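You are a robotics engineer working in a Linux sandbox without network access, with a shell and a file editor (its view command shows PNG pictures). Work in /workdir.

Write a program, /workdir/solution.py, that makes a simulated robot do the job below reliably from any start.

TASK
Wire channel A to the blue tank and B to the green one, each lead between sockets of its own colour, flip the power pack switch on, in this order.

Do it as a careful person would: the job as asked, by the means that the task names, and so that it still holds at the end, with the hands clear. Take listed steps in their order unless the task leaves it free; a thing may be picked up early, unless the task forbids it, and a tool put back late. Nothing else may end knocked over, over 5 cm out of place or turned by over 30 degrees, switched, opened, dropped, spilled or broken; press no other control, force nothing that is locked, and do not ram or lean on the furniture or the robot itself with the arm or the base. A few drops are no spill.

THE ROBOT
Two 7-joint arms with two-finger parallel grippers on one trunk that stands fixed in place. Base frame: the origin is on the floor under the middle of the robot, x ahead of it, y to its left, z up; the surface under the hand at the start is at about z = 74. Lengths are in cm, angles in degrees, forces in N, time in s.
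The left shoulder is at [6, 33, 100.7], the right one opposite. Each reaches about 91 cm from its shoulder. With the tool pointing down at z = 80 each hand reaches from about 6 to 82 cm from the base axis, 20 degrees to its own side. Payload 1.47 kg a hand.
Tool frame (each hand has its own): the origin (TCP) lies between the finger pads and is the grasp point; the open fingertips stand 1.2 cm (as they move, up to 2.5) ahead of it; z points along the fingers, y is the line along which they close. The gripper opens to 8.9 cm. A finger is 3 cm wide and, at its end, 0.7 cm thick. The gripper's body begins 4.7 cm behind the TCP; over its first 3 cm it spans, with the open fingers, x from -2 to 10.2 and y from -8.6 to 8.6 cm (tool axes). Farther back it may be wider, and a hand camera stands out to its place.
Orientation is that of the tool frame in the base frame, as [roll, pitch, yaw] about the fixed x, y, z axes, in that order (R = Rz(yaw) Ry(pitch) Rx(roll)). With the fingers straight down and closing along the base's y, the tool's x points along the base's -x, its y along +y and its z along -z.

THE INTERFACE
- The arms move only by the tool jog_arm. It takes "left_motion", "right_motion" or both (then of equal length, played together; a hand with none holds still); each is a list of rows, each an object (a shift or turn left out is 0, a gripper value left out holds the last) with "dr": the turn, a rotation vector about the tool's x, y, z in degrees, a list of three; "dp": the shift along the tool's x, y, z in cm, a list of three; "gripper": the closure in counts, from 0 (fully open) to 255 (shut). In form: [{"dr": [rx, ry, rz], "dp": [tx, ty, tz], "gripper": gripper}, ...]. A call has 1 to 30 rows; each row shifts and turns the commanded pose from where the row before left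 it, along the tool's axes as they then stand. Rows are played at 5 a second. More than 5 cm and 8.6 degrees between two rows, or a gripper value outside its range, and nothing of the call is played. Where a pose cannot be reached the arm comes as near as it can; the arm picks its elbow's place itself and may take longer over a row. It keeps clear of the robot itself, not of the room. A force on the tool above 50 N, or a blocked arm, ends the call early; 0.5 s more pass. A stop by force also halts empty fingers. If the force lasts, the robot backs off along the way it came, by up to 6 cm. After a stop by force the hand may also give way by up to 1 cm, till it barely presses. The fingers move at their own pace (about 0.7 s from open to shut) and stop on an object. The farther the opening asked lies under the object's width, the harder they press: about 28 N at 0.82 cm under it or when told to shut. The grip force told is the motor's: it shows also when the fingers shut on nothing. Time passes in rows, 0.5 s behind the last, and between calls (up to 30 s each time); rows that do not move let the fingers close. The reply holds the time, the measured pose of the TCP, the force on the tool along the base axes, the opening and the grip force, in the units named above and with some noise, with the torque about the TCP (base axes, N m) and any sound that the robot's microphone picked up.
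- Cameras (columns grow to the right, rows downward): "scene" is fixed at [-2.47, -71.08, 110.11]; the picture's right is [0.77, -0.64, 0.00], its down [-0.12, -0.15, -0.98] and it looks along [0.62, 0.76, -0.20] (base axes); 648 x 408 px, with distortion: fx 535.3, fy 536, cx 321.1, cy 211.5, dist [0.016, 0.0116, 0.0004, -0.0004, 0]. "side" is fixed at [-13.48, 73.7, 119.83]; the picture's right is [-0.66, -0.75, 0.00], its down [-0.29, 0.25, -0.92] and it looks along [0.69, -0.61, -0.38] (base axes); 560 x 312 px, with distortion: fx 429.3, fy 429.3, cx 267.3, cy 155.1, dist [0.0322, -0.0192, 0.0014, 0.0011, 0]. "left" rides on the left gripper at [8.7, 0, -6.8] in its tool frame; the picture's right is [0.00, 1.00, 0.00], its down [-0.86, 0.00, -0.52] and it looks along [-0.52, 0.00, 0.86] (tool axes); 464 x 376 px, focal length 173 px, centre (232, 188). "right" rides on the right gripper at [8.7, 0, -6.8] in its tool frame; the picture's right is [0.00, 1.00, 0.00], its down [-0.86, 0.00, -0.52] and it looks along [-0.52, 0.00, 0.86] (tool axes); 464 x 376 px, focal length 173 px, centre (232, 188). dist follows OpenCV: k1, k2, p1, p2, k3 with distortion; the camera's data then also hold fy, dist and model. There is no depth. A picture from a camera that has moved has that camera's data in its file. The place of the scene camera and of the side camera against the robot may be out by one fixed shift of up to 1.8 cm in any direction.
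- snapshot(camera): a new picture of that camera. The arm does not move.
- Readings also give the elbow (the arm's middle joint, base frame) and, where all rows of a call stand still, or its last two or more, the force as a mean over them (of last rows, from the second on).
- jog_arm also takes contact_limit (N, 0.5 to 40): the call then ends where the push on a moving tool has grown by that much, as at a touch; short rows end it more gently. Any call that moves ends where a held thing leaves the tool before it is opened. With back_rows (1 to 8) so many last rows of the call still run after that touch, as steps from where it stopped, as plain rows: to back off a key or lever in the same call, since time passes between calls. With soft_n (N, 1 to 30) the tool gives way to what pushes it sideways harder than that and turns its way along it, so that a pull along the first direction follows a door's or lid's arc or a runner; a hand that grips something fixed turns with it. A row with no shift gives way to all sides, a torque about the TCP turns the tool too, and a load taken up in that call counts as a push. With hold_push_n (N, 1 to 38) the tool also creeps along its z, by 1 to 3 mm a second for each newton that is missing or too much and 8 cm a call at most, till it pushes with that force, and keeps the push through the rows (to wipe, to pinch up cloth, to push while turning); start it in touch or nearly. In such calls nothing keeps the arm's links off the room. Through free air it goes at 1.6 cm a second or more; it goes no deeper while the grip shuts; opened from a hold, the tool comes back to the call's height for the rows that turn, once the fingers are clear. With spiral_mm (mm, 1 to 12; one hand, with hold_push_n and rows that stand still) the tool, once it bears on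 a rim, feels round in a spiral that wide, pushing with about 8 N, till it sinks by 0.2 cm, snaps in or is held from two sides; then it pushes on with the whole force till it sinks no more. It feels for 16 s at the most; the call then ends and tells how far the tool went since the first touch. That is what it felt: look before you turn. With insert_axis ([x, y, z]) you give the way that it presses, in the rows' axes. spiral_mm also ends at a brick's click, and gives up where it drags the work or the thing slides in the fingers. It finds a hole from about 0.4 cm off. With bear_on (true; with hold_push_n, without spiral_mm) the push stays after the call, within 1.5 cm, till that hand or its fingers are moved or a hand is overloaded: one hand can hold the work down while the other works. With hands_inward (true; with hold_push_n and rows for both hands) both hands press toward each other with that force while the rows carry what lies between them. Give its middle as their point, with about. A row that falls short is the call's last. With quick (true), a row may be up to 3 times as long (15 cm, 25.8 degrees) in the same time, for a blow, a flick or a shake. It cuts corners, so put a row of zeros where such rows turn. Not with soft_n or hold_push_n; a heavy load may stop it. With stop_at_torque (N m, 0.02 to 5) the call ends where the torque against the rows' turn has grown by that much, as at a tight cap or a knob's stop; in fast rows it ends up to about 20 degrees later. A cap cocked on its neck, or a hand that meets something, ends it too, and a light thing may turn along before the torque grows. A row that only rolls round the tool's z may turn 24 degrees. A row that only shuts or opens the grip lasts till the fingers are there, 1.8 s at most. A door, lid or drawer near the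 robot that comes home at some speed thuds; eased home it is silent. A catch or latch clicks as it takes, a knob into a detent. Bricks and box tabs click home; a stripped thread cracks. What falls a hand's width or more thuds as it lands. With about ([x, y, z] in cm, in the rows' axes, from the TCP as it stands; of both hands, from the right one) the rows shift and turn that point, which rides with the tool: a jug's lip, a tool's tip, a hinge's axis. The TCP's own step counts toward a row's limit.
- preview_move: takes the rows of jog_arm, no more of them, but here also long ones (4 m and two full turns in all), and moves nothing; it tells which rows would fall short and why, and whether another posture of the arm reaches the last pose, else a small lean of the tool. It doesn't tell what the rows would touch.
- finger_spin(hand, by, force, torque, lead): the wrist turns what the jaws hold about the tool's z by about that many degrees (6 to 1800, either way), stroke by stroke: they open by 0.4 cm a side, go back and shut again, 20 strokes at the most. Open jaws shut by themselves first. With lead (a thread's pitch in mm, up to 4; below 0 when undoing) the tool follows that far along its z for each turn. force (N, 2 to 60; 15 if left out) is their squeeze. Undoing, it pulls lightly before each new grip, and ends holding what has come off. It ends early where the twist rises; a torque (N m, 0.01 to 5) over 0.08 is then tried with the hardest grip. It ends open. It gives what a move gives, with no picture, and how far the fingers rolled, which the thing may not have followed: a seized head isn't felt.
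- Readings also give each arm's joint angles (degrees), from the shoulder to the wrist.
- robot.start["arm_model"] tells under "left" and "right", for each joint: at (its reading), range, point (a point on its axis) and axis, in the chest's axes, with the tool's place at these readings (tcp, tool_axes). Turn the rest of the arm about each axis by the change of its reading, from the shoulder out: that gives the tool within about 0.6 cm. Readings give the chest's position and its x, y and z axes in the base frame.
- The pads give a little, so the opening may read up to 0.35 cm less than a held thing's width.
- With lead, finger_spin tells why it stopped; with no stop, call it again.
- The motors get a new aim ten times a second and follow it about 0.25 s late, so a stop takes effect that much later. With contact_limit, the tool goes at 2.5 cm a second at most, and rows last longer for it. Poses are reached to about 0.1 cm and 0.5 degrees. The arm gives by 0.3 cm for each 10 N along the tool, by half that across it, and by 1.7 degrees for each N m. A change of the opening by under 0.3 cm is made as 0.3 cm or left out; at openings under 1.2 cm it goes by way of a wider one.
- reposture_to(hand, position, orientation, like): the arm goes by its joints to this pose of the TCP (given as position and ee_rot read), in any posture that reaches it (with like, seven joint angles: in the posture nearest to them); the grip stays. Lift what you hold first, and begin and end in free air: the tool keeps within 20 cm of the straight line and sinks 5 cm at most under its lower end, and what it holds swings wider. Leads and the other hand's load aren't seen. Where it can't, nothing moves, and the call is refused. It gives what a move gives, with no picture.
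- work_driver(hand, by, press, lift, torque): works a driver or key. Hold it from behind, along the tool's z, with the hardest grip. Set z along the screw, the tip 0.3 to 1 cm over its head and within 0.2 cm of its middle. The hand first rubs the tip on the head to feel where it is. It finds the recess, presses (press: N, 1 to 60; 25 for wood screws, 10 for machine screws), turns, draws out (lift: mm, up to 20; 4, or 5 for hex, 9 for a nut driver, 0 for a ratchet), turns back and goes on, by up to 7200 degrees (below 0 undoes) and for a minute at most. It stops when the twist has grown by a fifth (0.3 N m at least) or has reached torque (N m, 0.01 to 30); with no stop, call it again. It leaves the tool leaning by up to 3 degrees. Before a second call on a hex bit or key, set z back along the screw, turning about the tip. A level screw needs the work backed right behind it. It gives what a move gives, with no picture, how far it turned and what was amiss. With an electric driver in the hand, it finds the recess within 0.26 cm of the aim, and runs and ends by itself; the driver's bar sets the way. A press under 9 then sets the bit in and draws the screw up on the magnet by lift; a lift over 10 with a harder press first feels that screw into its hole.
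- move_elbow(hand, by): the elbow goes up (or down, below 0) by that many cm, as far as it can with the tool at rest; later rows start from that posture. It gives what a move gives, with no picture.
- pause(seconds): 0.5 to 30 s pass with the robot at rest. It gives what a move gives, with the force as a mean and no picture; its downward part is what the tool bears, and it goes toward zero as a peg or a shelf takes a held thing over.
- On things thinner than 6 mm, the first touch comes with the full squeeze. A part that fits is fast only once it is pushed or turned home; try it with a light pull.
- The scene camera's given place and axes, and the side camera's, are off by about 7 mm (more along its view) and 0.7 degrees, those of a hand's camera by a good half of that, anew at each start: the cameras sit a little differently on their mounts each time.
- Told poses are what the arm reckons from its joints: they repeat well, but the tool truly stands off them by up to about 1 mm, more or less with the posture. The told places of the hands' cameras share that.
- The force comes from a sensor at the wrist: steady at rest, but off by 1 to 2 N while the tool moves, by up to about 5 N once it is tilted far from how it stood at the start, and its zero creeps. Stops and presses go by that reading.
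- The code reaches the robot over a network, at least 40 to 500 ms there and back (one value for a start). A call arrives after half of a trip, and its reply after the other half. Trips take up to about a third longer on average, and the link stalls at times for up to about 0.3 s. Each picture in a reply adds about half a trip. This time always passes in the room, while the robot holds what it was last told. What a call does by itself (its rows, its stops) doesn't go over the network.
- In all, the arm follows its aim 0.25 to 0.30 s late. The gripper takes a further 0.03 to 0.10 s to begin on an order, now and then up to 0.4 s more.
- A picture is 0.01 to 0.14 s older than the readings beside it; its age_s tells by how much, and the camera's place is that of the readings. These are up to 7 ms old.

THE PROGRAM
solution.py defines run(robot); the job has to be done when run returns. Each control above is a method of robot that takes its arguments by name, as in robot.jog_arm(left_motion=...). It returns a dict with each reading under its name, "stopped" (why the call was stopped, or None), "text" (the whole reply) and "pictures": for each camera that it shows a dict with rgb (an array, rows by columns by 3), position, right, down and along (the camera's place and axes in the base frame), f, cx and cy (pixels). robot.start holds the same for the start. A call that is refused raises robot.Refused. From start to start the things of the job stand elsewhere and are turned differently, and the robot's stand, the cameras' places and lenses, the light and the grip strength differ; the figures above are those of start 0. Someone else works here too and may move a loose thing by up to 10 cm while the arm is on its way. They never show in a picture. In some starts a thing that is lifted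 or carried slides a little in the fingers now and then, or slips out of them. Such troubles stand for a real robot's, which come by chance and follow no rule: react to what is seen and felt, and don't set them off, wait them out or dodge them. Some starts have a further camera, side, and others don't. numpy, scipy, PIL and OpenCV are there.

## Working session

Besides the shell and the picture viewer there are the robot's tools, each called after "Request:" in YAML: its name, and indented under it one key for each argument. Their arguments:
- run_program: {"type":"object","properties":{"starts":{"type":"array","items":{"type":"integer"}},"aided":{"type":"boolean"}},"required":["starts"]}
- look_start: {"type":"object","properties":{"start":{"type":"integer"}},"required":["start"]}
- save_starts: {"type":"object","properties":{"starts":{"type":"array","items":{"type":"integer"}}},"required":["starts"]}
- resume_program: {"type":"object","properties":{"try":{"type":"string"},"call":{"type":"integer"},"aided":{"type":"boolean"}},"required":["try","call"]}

Start 0 reads:
time_s: 0.0
left_position: [38.99, 25.06, 111.56]
left_ee_rot: [-179.9, 0.0, 180.0]
left_contact_force: [0.0, 0.0, 0.0]
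left_moment: [0.0, 0.0, 0.0]
left_opening: 8.88
left_grip_force: 0.2
left_joint angles: [68.8, -36.2, -37.2, 116.3, -20.8, 93.6, -144.0]
left_elbow: [3.9, 47.1, 126.8]
right_position: [36.92, -13.11, 109.52]
right_ee_rot: [180.0, 0.0, -180.0]
right_contact_force: [0.0, 0.0, 0.0]
right_moment: [0.0, 0.0, 0.0]
right_opening: 8.88
right_grip_force: 0.2
right_joint angles: [56.7, -22.7, -18.9, 116.9, -7.2, 84.8, -140.1]
right_elbow: [3.73, -39.61, 129.6]
chest position: [-0.0, -0.0, 100.7]
chest axes: [[1.0, 0.0, 0.0], [0.0, 1.0, 0.0], [0.0, 0.0, 1.0]]
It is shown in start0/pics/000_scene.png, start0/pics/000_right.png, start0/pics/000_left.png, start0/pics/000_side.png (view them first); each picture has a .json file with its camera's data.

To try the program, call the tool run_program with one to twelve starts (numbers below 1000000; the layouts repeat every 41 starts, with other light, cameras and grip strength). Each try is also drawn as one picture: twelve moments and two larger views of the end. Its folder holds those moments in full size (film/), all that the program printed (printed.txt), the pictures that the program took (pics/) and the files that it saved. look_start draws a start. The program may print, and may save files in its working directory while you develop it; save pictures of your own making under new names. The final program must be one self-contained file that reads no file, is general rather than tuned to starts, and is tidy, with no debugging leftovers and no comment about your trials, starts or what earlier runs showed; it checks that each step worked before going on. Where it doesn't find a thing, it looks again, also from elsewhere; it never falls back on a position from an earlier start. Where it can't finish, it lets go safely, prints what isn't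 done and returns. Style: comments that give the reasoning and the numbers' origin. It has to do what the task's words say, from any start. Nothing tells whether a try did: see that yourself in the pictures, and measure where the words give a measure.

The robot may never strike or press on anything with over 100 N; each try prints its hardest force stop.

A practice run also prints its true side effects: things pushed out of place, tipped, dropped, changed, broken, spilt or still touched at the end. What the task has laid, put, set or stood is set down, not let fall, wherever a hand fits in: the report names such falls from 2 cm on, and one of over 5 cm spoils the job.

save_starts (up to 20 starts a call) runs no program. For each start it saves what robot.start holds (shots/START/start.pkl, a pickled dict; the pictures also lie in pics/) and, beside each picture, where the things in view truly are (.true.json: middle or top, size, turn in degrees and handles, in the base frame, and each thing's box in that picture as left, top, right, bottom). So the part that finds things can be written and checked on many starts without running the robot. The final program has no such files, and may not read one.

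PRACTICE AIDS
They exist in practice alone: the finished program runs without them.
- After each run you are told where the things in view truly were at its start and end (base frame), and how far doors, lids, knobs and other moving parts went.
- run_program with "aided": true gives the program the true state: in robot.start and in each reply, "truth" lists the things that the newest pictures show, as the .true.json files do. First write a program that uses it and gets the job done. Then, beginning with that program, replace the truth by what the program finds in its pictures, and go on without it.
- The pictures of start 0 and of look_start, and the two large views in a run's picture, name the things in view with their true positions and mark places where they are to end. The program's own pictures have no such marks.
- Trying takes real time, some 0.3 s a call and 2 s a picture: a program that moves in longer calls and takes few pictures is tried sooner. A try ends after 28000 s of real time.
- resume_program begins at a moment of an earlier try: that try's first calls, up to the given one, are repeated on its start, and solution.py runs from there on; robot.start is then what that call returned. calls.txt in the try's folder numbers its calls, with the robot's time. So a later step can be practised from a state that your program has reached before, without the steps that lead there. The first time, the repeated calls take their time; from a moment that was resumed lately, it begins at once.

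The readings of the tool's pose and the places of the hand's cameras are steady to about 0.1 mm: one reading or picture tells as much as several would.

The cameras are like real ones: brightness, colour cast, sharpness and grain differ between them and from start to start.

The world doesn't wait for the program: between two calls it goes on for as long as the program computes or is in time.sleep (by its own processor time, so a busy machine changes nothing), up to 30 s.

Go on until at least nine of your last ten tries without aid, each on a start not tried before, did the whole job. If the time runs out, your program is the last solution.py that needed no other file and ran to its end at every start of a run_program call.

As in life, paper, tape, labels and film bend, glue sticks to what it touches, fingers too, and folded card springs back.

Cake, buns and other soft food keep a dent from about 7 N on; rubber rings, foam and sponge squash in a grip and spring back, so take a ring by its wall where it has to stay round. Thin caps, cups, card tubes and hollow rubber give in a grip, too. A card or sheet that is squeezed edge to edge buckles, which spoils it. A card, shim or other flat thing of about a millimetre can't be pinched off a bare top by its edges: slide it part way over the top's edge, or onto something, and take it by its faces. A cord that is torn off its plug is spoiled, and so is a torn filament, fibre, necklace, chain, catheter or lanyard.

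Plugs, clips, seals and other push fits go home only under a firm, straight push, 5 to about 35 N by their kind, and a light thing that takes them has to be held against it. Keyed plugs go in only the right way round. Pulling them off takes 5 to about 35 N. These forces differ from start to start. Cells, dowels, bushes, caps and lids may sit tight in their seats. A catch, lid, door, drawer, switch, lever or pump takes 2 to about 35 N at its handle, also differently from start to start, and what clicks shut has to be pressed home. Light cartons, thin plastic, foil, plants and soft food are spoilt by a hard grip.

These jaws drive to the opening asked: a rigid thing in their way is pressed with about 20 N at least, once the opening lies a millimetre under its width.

```bash
cd /workdir; ls -laR . | head -50; for f in start0/pics/*.json; do echo $f; cat $f; echo; done; nproc; free -g; python3 -V
```

```text
.:
total 16
drwxr-xr-x  4 agent agent 4096 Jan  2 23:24 .
drwxr-xr-x 22 root  root  4096 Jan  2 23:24 ..
drwxr-xr-x  2 agent agent 4096 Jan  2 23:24 pics
drwxr-xr-x  3 agent agent 4096 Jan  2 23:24 start0

./pics:
total 8
drwxr-xr-x 2 agent agent 4096 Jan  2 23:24 .
drwxr-xr-x 4 agent agent 4096 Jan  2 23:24 ..

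./start0:
total 12
drwxr-xr-x 3 agent agent 4096 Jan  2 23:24 .
drwxr-xr-x 4 agent agent 4096 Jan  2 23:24 ..
drwxr-xr-x 2 agent agent 4096 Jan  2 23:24 pics

./start0/pics:
total 1156
drwxr-xr-x 2 agent agent   4096 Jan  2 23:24 .
drwxr-xr-x 3 agent agent   4096 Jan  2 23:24 ..
-rw-r--r-- 1 agent agent    194 Jan  1  1970 000_left.json
-rw-r--r-- 1 agent agent 262101 Jan  1  1970 000_left.png
-rw-r--r-- 1 agent agent    192 Jan  1  1970 000_right.json
-rw-r--r-- 1 agent agent 230646 Jan  1  1970 000_right.png
-rw-r--r-- 1 agent agent    272 Jan  1  1970 000_scene.json
-rw-r--r-- 1 agent agent 396985 Jan  1  1970 000_scene.png
-rw-r--r-- 1 agent agent    273 Jan  1  1970 000_side.json
-rw-r--r-- 1 agent agent 263322 Jan  1  1970 000_side.png
start0/pics/000_left.json
{"position": [30.31, 25.06, 118.31], "right": [-0.001, 1.0, -0.0019], "down": [0.8556, 0.0019, 0.5176], "along": [0.5176, -0.0012, -0.8556], "f": 173.0, "cx": 232.0, "cy": 188.0, "age_s": 0.045}
start0/pics/000_right.json
{"position": [28.28, -13.05, 116.44], "right": [-0.0007, 1.0, -0.0], "down": [0.8552, 0.0006, 0.5183], "along": [0.5183, 0.0003, -0.8552], "f": 173.0, "cx": 232.0, "cy": 188.0, "age_s": 0.044}
start0/pics/000_scene.json
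{"position": [-2.47, -71.08, 110.11], "right": [0.772, -0.6356, 0.0], "down": [-0.1247, -0.1515, -0.9806], "along": [0.6232, 0.757, -0.1962], "f": 535.3, "cx": 321.1, "cy": 211.5, "fy": 536.0, "dist": [0.016, 0.0116, 0.0004, -0.0004, 0], "model": "radial", "age_s": 0.045}
start0/pics/000_side.json
{"position": [-13.48, 73.7, 119.83], "right": [-0.6647, -0.7471, 0.0], "down": [-0.2865, 0.2549, -0.9235], "along": [0.69, -0.6139, -0.3835], "f": 429.3, "cx": 267.3, "cy": 155.1, "fy": 429.3, "dist": [0.0322, -0.0192, 0.0014, 0.0011, 0], "model": "radial", "age_s": 0.038}
2
               total        used        free      shared  buff/cache   available
Mem:               3           0           3           0           0           3
Swap:              0           0           0
Python 3.13.15
```

View /workdir/start0/pics/000_scene.png

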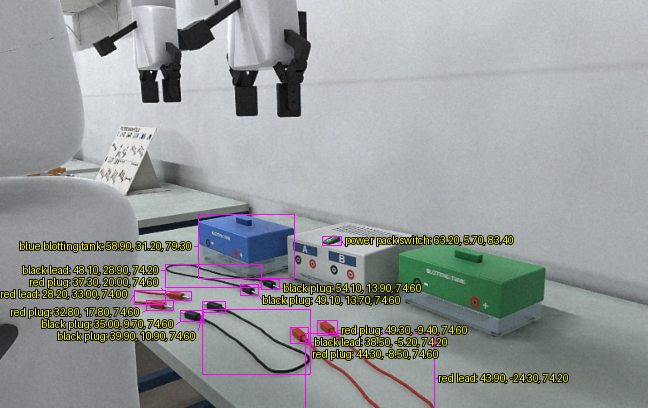

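View /workdir/start0/pics/000_right.png

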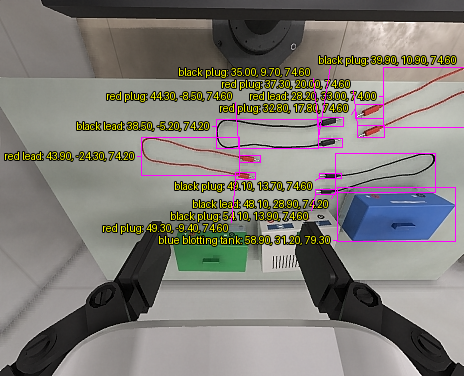

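View /workdir/start0/pics/000_left.png

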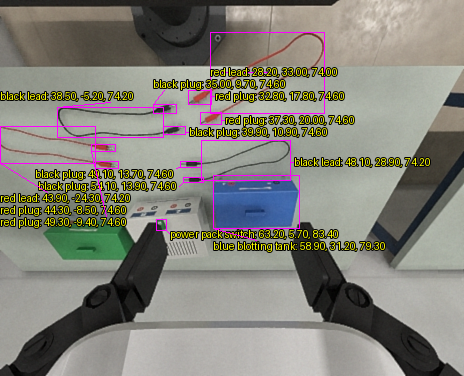

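View /workdir/start0/pics/000_side.png

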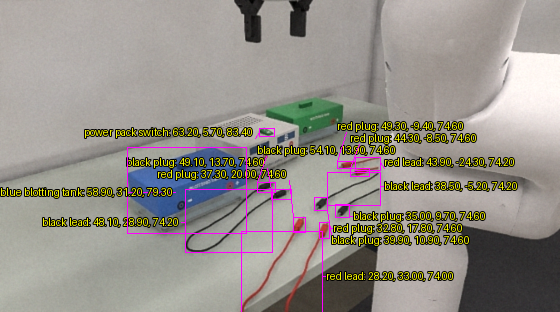

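Request:
save_starts:
  starts: [0,1,2,3,4,5,6,7,8,9,10,11,12,13,14,15,16,17,18,19]

```text
shots/0: start.pkl, pics/000_scene.true.json, pics/000_right.true.json, pics/000_left.true.json, pics/000_side.true.json
shots/1: start.pkl, pics/000_scene.true.json, pics/000_right.true.json, pics/000_left.true.json, pics/000_side.true.json
shots/2: start.pkl, pics/000_scene.true.json, pics/000_right.true.json, pics/000_left.true.json, pics/000_side.true.json
shots/3: start.pkl, pics/000_scene.true.json, pics/000_right.true.json, pics/000_left.true.json, pics/000_side.true.json
shots/4: start.pkl, pics/000_scene.true.json, pics/000_right.true.json, pics/000_left.true.json, pics/000_side.true.json
shots/5: start.pkl, pics/000_scene.true.json, pics/000_right.true.json, pics/000_left.true.json, pics/000_side.true.json
shots/6: start.pkl, pics/000_scene.true.json, pics/000_right.true.json, pics/000_left.true.json, pics/000_side.true.json
shots/7: start.pkl, pics/000_scene.true.json, pics/000_right.true.json, pics/000_left.true.json, pics/000_side.true.json
shots/8: start.pkl, pics/000_scene.true.json, pics/000_right.true.json, pics/000_left.true.json, pics/000_side.true.json
shots/9: start.pkl, pics/000_scene.true.json, pics/000_right.true.json, pics/000_left.true.json, pics/000_side.true.json
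shots/10: start.pkl, pics/000_scene.true.json, pics/000_right.true.json, pics/000_left.true.json, pics/000_side.true.json
shots/11: start.pkl, pics/000_scene.true.json, pics/000_right.true.json, pics/000_left.true.json, pics/000_side.true.json
shots/12: start.pkl, pics/000_scene.true.json, pics/000_right.true.json, pics/000_left.true.json, pics/000_side.true.json
shots/13: start.pkl, pics/000_scene.true.json, pics/000_right.true.json, pics/000_left.true.json, pics/000_side.true.json
shots/14: start.pkl, pics/000_scene.true.json, pics/000_right.true.json, pics/000_left.true.json, pics/000_side.true.json
shots/15: start.pkl, pics/000_scene.true.json, pics/000_right.true.json, pics/000_left.true.json, pics/000_side.true.json
shots/16: start.pkl, pics/000_scene.true.json, pics/000_right.true.json, pics/000_left.true.json, pics/000_side.true.json
shots/17: start.pkl, pics/000_scene.true.json, pics/000_right.true.json, pics/000_left.true.json, pics/000_side.true.json
shots/18: start.pkl, pics/000_scene.true.json, pics/000_right.true.json, pics/000_left.true.json, pics/000_side.true.json
shots/19: start.pkl, pics/000_scene.true.json, pics/000_right.true.json, pics/000_left.true.json, pics/000_side.true.json
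```

```bash
cd /workdir; ls -R shots/0; for f in shots/0/pics/*.true.json; do echo $f; cat $f; echo; done; python3 -c "
import pickle
s=pickle.load(open('shots/0/start.pkl','rb'))
for k,v in s.items():
    if k!='pictures': print(repr(k),v)
for k,v in s['pictures'].items(): print(k,{a:(b if a!='rgb' else b.shape) for a,b in v.items()})
"; pip list 2>/dev/null; which gcc g++ cc
```

```text
shots/0:
pics
start.pkl

shots/0/pics:
000_left.json
000_left.png
000_left.true.json
000_right.json
000_right.png
000_right.true.json
000_scene.json
000_scene.png
000_scene.true.json
000_side.json
000_side.png
000_side.true.json
shots/0/pics/000_left.true.json
{"time_s": 0.0, "things": [{"name": "red lead", "centre": [28.2, 33.0, 74.0], "corners": [[36.2, 22.4, 74.6], [25.0, 43.9, 73.8], [21.9, 42.1, 72.9], [31.7, 20.2, 74.6]], "top_z": 74.6, "box": [210, 32, 324, 113]}, {"name": "red plug", "centre": [32.8, 17.8, 74.6], "size": [1.2, 1.2, 5.7], "yaw": 139.0, "tilt": 90, "foot_top_z": [74.0, 75.2], "box": [188, 90, 211, 104]}, {"name": "red plug", "centre": [37.3, 20.0, 74.6], "size": [1.2, 1.2, 5.7], "yaw": -163.0, "tilt": 90, "foot_top_z": [74.0, 75.2], "box": [200, 112, 221, 124]}, {"name": "black lead", "centre": [48.1, 28.9, 74.2], "corners": [[54.0, 16.5, 74.6], [46.4, 40.2, 74.2], [43.3, 39.2, 74.2], [49.0, 16.4, 74.6]], "top_z": 74.6, "box": [201, 140, 290, 180]}, {"name": "black plug", "centre": [49.1, 13.7, 74.6], "size": [1.2, 1.2, 5.7], "yaw": 93.0, "tilt": 90, "foot_top_z": [74.0, 75.2], "box": [180, 161, 201, 167]}, {"name": "black plug", "centre": [54.1, 13.9, 74.6], "size": [1.2, 1.2, 5.7], "yaw": 106.0, "tilt": 90, "foot_top_z": [74.0, 75.2], "box": [183, 177, 203, 182]}, {"name": "black lead", "centre": [38.5, -5.2, 74.2], "corners": [[40.9, -15.6, 74.2], [40.5, 8.4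, 74.6], [35.7, 7.1, 74.6], [35.7, -15.8, 74.2]], "top_z": 74.6, "box": [57, 107, 163, 137]}, {"name": "black plug", "centre": [35.0, 9.7, 74.6], "size": [1.2, 1.2, 5.7], "yaw": 113.0, "tilt": 90, "foot_top_z": [74.0, 75.2], "box": [153, 104, 176, 113]}, {"name": "black plug", "centre": [39.9, 10.9, 74.6], "size": [1.2, 1.2, 5.7], "yaw": 99.0, "tilt": 90, "foot_top_z": [74.0, 75.2], "box": [163, 126, 185, 134]}, {"name": "red lead", "centre": [43.9, -24.3, 74.2], "corners": [[48.8, -12.0, 74.6], [43.9, -11.1, 74.6], [39.8, -34.5, 74.2], [44.0, -35.2, 74.2]], "top_z": 74.6, "box": [0, 126, 95, 163]}, {"name": "red plug", "centre": [44.3, -8.5, 74.6], "size": [1.2, 1.2, 5.7], "yaw": 84.0, "tilt": 90, "foot_top_z": [74.0, 75.2], "box": [91, 144, 115, 151]}, {"name": "red plug", "centre": [49.3, -9.4, 74.6], "size": [1.2, 1.2, 5.7], "yaw": 79.0, "tilt": 90, "foot_top_z": [74.0, 75.2], "box": [95, 161, 118, 168]}, {"name": "power pack switch", "centre": [63.2, 5.7, 83.4], "handles": [[63.1, 5.7, 83.9]], "moves": "turns", "axis": [-0.11, 0.99, 0.0], "pivot": [63.2, 5.7, 83.2], "now": -12.0, "shut_open": [-12.0, 12.0], "box": [156, 219, 166, 230]}, {"name": "blue blotting tank", "centre": [58.9, 31.2, 79.3], "size": [21.4, 12.2, 10.6], "yaw": -88.0, "tilt": 0, "foot_top_z": [74.0, 84.6], "box": [213, 175, 299, 228]}]}
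shots/0/pics/000_right.true.json
{"time_s": 0.0, "things": [{"name": "red lead", "centre": [28.2, 33.0, 74.0], "corners": [[36.2, 22.4, 74.6], [25.0, 43.9, 73.8], [21.9, 42.1, 72.9], [31.7, 20.2, 74.6]], "top_z": 74.6, "box": [383, 67, 464, 127]}, {"name": "red plug", "centre": [32.8, 17.8, 74.6], "size": [1.2, 1.2, 5.7], "yaw": 139.0, "tilt": 90, "foot_top_z": [74.0, 75.2], "box": [355, 104, 383, 118]}, {"name": "red plug", "centre": [37.3, 20.0, 74.6], "size": [1.2, 1.2, 5.7], "yaw": -163.0, "tilt": 90, "foot_top_z": [74.0, 75.2], "box": [357, 125, 384, 137]}, {"name": "black lead", "centre": [48.1, 28.9, 74.2], "corners": [[54.0, 16.5, 74.6], [46.4, 40.2, 74.2], [43.3, 39.2, 74.2], [49.0, 16.4, 74.6]], "top_z": 74.6, "box": [335, 153, 435, 192]}, {"name": "black plug", "centre": [49.1, 13.7, 74.6], "size": [1.2, 1.2, 5.7], "yaw": 93.0, "tilt": 90, "foot_top_z": [74.0, 75.2], "box": [319, 173, 341, 178]}, {"name": "black plug", "centre": [54.1, 13.9, 74.6], "size": [1.2, 1.2, 5.7], "yaw": 106.0, "tilt": 90, "foot_top_z": [74.0, 75.2], "box": [315, 189, 335, 194]}, {"name": "black lead", "centre": [38.5, -5.2, 74.2], "corners": [[40.9, -15.6, 74.2], [40.5, 8.4, 74.6], [35.7, 7.1, 74.6], [35.7, -15.8, 74.2]], "top_z": 74.6, "box": [216, 119, 318, 148]}, {"name": "black plug", "centre": [35.0, 9.7, 74.6], "size": [1.2, 1.2, 5.7], "yaw": 113.0, "tilt": 90, "foot_top_z": [74.0, 75.2], "box": [317, 117, 343, 126]}, {"name": "black plug", "centre": [39.9, 10.9, 74.6], "size": [1.2, 1.2, 5.7], "yaw": 99.0, "tilt": 90, "foot_top_z": [74.0, 75.2], "box": [318, 138, 342, 147]}, {"name": "red lead", "centre": [43.9, -24.3, 74.2], "corners": [[48.8, -12.0, 74.6], [43.9, -11.1, 74.6], [39.8, -34.5, 74.2], [44.0, -35.2, 74.2]], "top_z": 74.6, "box": [141, 137, 239, 175]}, {"name": "red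 plug", "centre": [44.3, -8.5, 74.6], "size": [1.2, 1.2, 5.7], "yaw": 84.0, "tilt": 90, "foot_top_z": [74.0, 75.2], "box": [239, 155, 260, 162]}, {"name": "red plug", "centre": [49.3, -9.4, 74.6], "size": [1.2, 1.2, 5.7], "yaw": 79.0, "tilt": 90, "foot_top_z": [74.0, 75.2], "box": [235, 172, 255, 179]}, {"name": "power pack switch", "centre": [63.2, 5.7, 83.4], "handles": [[63.1, 5.7, 83.9]], "moves": "turns", "axis": [-0.11, 0.99, 0.0], "pivot": [63.2, 5.7, 83.2], "now": -12.0, "shut_open": [-12.0, 12.0]}, {"name": "blue blotting tank", "centre": [58.9, 31.2, 79.3], "size": [21.4, 12.2, 10.6], "yaw": -88.0, "tilt": 0, "foot_top_z": [74.0, 84.6], "box": [337, 187, 455, 241]}]}
shots/0/pics/000_scene.true.json
{"time_s": 0.0, "things": [{"name": "red lead", "centre": [28.2, 33.0, 74.0], "corners": [[36.2, 22.4, 74.6], [25.0, 43.9, 73.8], [21.9, 42.1, 72.9], [31.7, 20.2, 74.6]], "top_z": 74.6, "box": [134, 290, 165, 304]}, {"name": "red plug", "centre": [32.8, 17.8, 74.6], "size": [1.2, 1.2, 5.7], "yaw": 139.0, "tilt": 90, "foot_top_z": [74.0, 75.2], "box": [146, 300, 173, 310]}, {"name": "red plug", "centre": [37.3, 20.0, 74.6], "size": [1.2, 1.2, 5.7], "yaw": -163.0, "tilt": 90, "foot_top_z": [74.0, 75.2], "box": [165, 291, 191, 300]}, {"name": "black lead", "centre": [48.1, 28.9, 74.2], "corners": [[54.0, 16.5, 74.6], [46.4, 40.2, 74.2], [43.3, 39.2, 74.2], [49.0, 16.4, 74.6]], "top_z": 74.6, "box": [165, 264, 261, 287]}, {"name": "black plug", "centre": [49.1, 13.7, 74.6], "size": [1.2, 1.2, 5.7], "yaw": 93.0, "tilt": 90, "foot_top_z": [74.0, 75.2], "box": [240, 284, 258, 295]}, {"name": "black plug", "centre": [54.1, 13.9, 74.6], "size": [1.2, 1.2, 5.7], "yaw": 106.0, "tilt": 90, "foot_top_z": [74.0, 75.2], "box": [261, 279, 279, 289]}, {"name": "black lead", "centre":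 [38.5, -5.2, 74.2], "corners": [[40.9, -15.6, 74.2], [40.5, 8.4, 74.6], [35.7, 7.1, 74.6], [35.7, -15.8, 74.2]], "top_z": 74.6, "box": [202, 309, 310, 374]}, {"name": "black plug", "centre": [35.0, 9.7, 74.6], "size": [1.2, 1.2, 5.7], "yaw": 113.0, "tilt": 90, "foot_top_z": [74.0, 75.2], "box": [180, 310, 203, 321]}, {"name": "black plug", "centre": [39.9, 10.9, 74.6], "size": [1.2, 1.2, 5.7], "yaw": 99.0, "tilt": 90, "foot_top_z": [74.0, 75.2], "box": [202, 301, 225, 312]}, {"name": "red lead", "centre": [43.9, -24.3, 74.2], "corners": [[48.8, -12.0, 74.6], [43.9, -11.1, 74.6], [39.8, -34.5, 74.2], [44.0, -35.2, 74.2]], "top_z": 74.6, "box": [305, 333, 434, 425]}, {"name": "red plug", "centre": [44.3, -8.5, 74.6], "size": [1.2, 1.2, 5.7], "yaw": 84.0, "tilt": 90, "foot_top_z": [74.0, 75.2], "box": [290, 327, 308, 343]}, {"name": "red plug", "centre": [49.3, -9.4, 74.6], "size": [1.2, 1.2, 5.7], "yaw": 79.0, "tilt": 90, "foot_top_z": [74.0, 75.2], "box": [317, 320, 337, 335]}, {"name": "power pack switch", "centre": [63.2, 5.7, 83.4], "handles": [[63.1, 5.7, 83.9]], "moves": "turns", "axis": [-0.11, 0.99, 0.0], "pivot": [63.2, 5.7, 83.2], "now": -12.0, "shut_open": [-12.0, 12.0], "box": [322, 236, 341, 245]}, {"name": "blue blotting tank", "centre": [58.9, 31.2, 79.3], "size": [21.4, 12.2, 10.6], "yaw": -88.0, "tilt": 0, "foot_top_z": [74.0, 84.6], "box": [198, 214, 294, 278]}]}
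shots/0/pics/000_side.true.json
{"time_s": 0.0, "things": [{"name": "red lead", "centre": [28.2, 33.0, 74.0], "corners": [[36.2, 22.4, 74.6], [25.0, 43.9, 73.8], [21.9, 42.1, 72.9], [31.7, 20.2, 74.6]], "top_z": 74.6, "box": [241, 231, 322, 319]}, {"name": "red plug", "centre": [32.8, 17.8, 74.6], "size": [1.2, 1.2, 5.7], "yaw": 139.0, "tilt": 90, "foot_top_z": [74.0, 75.2], "box": [319, 222, 329, 238]}, {"name": "red plug", "centre": [37.3, 20.0, 74.6], "size": [1.2, 1.2, 5.7], "yaw": -163.0, "tilt": 90, "foot_top_z": [74.0, 75.2], "box": [293, 217, 305, 232]}, {"name": "black lead", "centre": [48.1, 28.9, 74.2], "corners": [[54.0, 16.5, 74.6], [46.4, 40.2, 74.2], [43.3, 39.2, 74.2], [49.0, 16.4, 74.6]], "top_z": 74.6, "box": [185, 189, 272, 252]}, {"name": "black plug", "centre": [49.1, 13.7, 74.6], "size": [1.2, 1.2, 5.7], "yaw": 93.0, "tilt": 90, "foot_top_z": [74.0, 75.2], "box": [271, 189, 291, 199]}, {"name": "black plug", "centre": [54.1, 13.9, 74.6], "size": [1.2, 1.2, 5.7], "yaw": 106.0, "tilt": 90, "foot_top_z": [74.0, 75.2], "box": [257, 182, 275, 192]}, {"name": "black lead", "centre": [38.5, -5.2, 74.2], "corners": [[40.9, -15.6, 74.2], [40.5, 8.4, 74.6], [35.7, 7.1, 74.6], [35.7, -15.8, 74.2]], "top_z": 74.6, "box": [327, 172, 380, 205]}, {"name": "black plug", "centre": [35.0, 9.7, 74.6], "size": [1.2, 1.2, 5.7], "yaw": 113.0, "tilt": 90, "foot_top_z": [74.0, 75.2], "box": [335, 204, 349, 217]}, {"name": "black plug", "centre": [39.9, 10.9, 74.6], "size": [1.2, 1.2, 5.7], "yaw": 99.0, "tilt": 90, "foot_top_z": [74.0, 75.2], "box": [314, 197, 327, 210]}, {"name": "red lead", "centre": [43.9, -24.3, 74.2], "corners": [[48.8, -12.0, 74.6], [43.9, -11.1, 74.6], [39.8, -34.5, 74.2], [44.0, -35.2, 74.2]], "top_z": 74.6, "box": [355, 157, 380, 170]}, {"name": "red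 plug", "centre": [44.3, -8.5, 74.6], "size": [1.2, 1.2, 5.7], "yaw": 84.0, "tilt": 90, "foot_top_z": [74.0, 75.2], "box": [350, 168, 369, 176]}, {"name": "red plug", "centre": [49.3, -9.4, 74.6], "size": [1.2, 1.2, 5.7], "yaw": 79.0, "tilt": 90, "foot_top_z": [74.0, 75.2], "box": [337, 161, 355, 168]}, {"name": "power pack switch", "centre": [63.2, 5.7, 83.4], "handles": [[63.1, 5.7, 83.9]], "moves": "turns", "axis": [-0.11, 0.99, 0.0], "pivot": [63.2, 5.7, 83.2], "now": -12.0, "shut_open": [-12.0, 12.0], "box": [259, 128, 274, 136]}, {"name": "blue blotting tank", "centre": [58.9, 31.2, 79.3], "size": [21.4, 12.2, 10.6], "yaw": -88.0, "tilt": 0, "foot_top_z": [74.0, 84.6], "box": [127, 147, 246, 233]}]}
'stopped' None
'text' time_s: 0.0
left_position: [38.99, 25.06, 111.56]
left_ee_rot: [-179.9, 0.0, 180.0]
left_contact_force: [0.0, 0.0, 0.0]
left_moment: [0.0, 0.0, 0.0]
left_opening: 8.88
left_grip_force: 0.2
left_joint angles: [68.8, -36.2, -37.2, 116.3, -20.8, 93.6, -144.0]
left_elbow: [3.9, 47.1, 126.8]
right_position: [36.92, -13.11, 109.52]
right_ee_rot: [180.0, 0.0, -180.0]
right_contact_force: [0.0, 0.0, 0.0]
right_moment: [0.0, 0.0, 0.0]
right_opening: 8.88
right_grip_force: 0.2
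right_joint angles: [56.7, -22.7, -18.9, 116.9, -7.2, 84.8, -140.1]
right_elbow: [3.73, -39.61, 129.6]
chest position: [-0.0, -0.0, 100.7]
chest axes: [[1.0, 0.0, 0.0], [0.0, 1.0, 0.0], [0.0, 0.0, 1.0]]
'time_s' 0.0
'left_position' [38.99, 25.06, 111.56]
'left_ee_rot' [-179.9, 0.0, 180.0]
'left_contact_force' [0.0, 0.0, 0.0]
'left_moment' [0.0, 0.0, 0.0]
'left_opening' 8.88
'left_grip_force' 0.2
'left_joint angles' [68.8, -36.2, -37.2, 116.3, -20.8, 93.6, -144.0]
'left_elbow' [3.9, 47.1, 126.8]
'right_position' [36.92, -13.11, 109.52]
'right_ee_rot' [180.0, 0.0, -180.0]
'right_contact_force' [0.0, 0.0, 0.0]
'right_moment' [0.0, 0.0, 0.0]
'right_opening' 8.88
'right_grip_force' 0.2
'right_joint angles' [56.7, -22.7, -18.9, 116.9, -7.2, 84.8, -140.1]
'right_elbow' [3.73, -39.61, 129.6]
'chest position' [-0.0, -0.0, 100.7]
'chest axes' [[1.0, 0.0, 0.0], [0.0, 1.0, 0.0], [0.0, 0.0, 1.0]]
'arm_model' {'left': {'at': [68.84, -36.21, -37.16, 116.33, -20.83, 93.62, -143.98], 'range': [[-175.0, 175.0], [-116.0, 118.0], [-175.0, 175.0], [-3.0, 181.0], [-175.0, 175.0], [-95.0, 178.0], [-175.0, 175.0]], 'point': [[6.0, 33.0, 0.0], [6.0, 33.0, 0.0], [-0.25, 49.14, 23.64], [3.93, 47.14, 26.11], [32.84, 29.57, 35.53], [32.84, 29.57, 35.53], [38.98, 25.08, 25.84]], 'axis': [[0.0, 0.0, -1.0], [0.9326, 0.361, 0.0], [0.2133, -0.5509, -0.8069], [0.5673, 0.7422, -0.3568], [-0.8075, 0.5863, -0.0641], [0.5877, 0.8091, -0.002], [0.0004, 0.0021, 1.0]], 'slides': [False, False, False, False, False, False, False], 'tcp': [38.98, 25.05, 10.86], 'tool_axes': [[-1.0, -0.0005, 0.0004], [-0.0005, 1.0, -0.0021], [-0.0004, -0.0021, -1.0]]}, 'right': {'at': [56.73, -22.72, -18.88, 116.87, -7.23, 84.75, -140.12], 'range': [[-175.0, 175.0], [-116.0, 118.0], [-175.0, 175.0], [-3.0, 181.0], [-175.0, 175.0], [-95.0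, 178.0], [-175.0, 175.0]], 'point': [[6.0, -33.0, 0.0], [6.0, -33.0, 0.0], [-0.21, -42.46, 27.03], [3.73, -39.56, 28.94], [31.06, -17.99, 33.49], [31.06, -17.99, 33.49], [36.9, -13.12, 23.8]], 'axis': [[0.0, 0.0, 1.0], [-0.8361, 0.5486, 0.0], [-0.2119, -0.323, 0.9224], [-0.6274, 0.7686, 0.125], [0.7642, 0.6386, -0.0908], [-0.6412, 0.7674, -0.0003], [0.0007, 0.0002, -1.0]], 'slides': [False, False, False, False, False, False, False], 'tcp': [36.91, -13.11, 8.82], 'tool_axes': [[-1.0, -0.0001, -0.0007], [-0.0001, 1.0, 0.0002], [0.0007, 0.0002, -1.0]]}}
scene {'position': array([ -2.47, -71.08, 110.11]), 'right': array([ 0.772 , -0.6356,  0.    ]), 'down': array([-0.1247, -0.1515, -0.9806]), 'along': array([ 0.6232,  0.757 , -0.1962]), 'f': 535.3, 'cx': 321.1, 'cy': 211.5, 'fy': 536.0, 'dist': array([ 0.016 ,  0.0116,  0.0004, -0.0004,  0.    ]), 'model': 'radial', 'age_s': 0.045, 'rgb': (408, 648, 3)}
right {'position': array([ 28.28, -13.05, 116.44]), 'right': array([-7.e-04,  1.e+00, -0.e+00]), 'down': array([8.552e-01, 6.000e-04, 5.183e-01]), 'along': array([ 5.183e-01,  3.000e-04, -8.552e-01]), 'f': 173.0, 'cx': 232.0, 'cy': 188.0, 'age_s': 0.044, 'rgb': (376, 464, 3)}
left {'position': array([ 30.31,  25.06, 118.31]), 'right': array([-0.001 ,  1.    , -0.0019]), 'down': array([0.8556, 0.0019, 0.5176]), 'along': array([ 0.5176, -0.0012, -0.8556]), 'f': 173.0, 'cx': 232.0, 'cy': 188.0, 'age_s': 0.045, 'rgb': (376, 464, 3)}
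side {'position': array([-13.48,  73.7 , 119.83]), 'right': array([-0.6647, -0.7471,  0.    ]), 'down': array([-0.2865,  0.2549, -0.9235]), 'along': array([ 0.69  , -0.6139, -0.3835]), 'f': 429.3, 'cx': 267.3, 'cy': 155.1, 'fy': 429.3, 'dist': array([ 0.0322, -0.0192,  0.0014,  0.0011,  0.    ]), 'model': 'radial', 'age_s': 0.038, 'rgb': (312, 560, 3)}which: no gcc in (/usr/local/sbin:/usr/local/bin:/usr/sbin:/usr/bin:/sbin:/bin)
which: no g++ in (/usr/local/sbin:/usr/local/bin:/usr/sbin:/usr/bin:/sbin:/bin)
which: no cc in (/usr/local/sbin:/usr/local/bin:/usr/sbin:/usr/bin:/sbin:/bin)
```

```bash
cd /workdir; mkdir -p dev view; cat > dev/sheet.py <<'E'
import sys,pickle,cv2,numpy as np
def sheet(ims,cols,name,labels=None):
    h=max(i.shape[0] for i in ims); w=max(i.shape[1] for i in ims)
    rows=(len(ims)+cols-1)//cols
    out=np.zeros((rows*h,cols*w,3),np.uint8)
    for k,i in enumerate(ims):
        r,c=divmod(k,cols); out[r*h:r*h+i.shape[0],c*w:c*w+i.shape[1]]=i
        if labels is not None: cv2.putText(out,str(labels[k]),(c*w+3,r*h+16),0,0.6,(255,255,0),2)
    cv2.imwrite(name,out[:,:,::-1])
if __name__=='__main__':
    cam=sys.argv[1]; st=list(map(int,sys.argv[3:]))
    sheet([pickle.load(open(f'shots/{s}/start.pkl','rb'))['pictures'][cam]['rgb'] for s in st],3 if cam=='scene' else 4,sys.argv[2],st)
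E
python3 dev/sheet.py scene view/a.png 0 1 2 3 4 5 6 7 8 9 10 11; python3 dev/sheet.py left view/b.png 0 1 2 3 4 5 6 7 8 9 10 11; python3 -c "
import cv2,scipy,numpy,PIL;print(cv2.__version__,scipy.__version__,numpy.__version__,PIL.__version__)
import pkgutil;print([m.name for m in pkgutil.iter_modules() if 'site-packages' in str(m.module_finder)])"
```

```text
4.12.0 1.16.1 2.3.5 12.3.0
['OpenGL', 'PIL', 'absl', 'etils', 'fsspec', 'glfw', 'importlib_resources', 'mujoco', 'numpy', 'scipy', 'typing_extensions', 'zipp']
```

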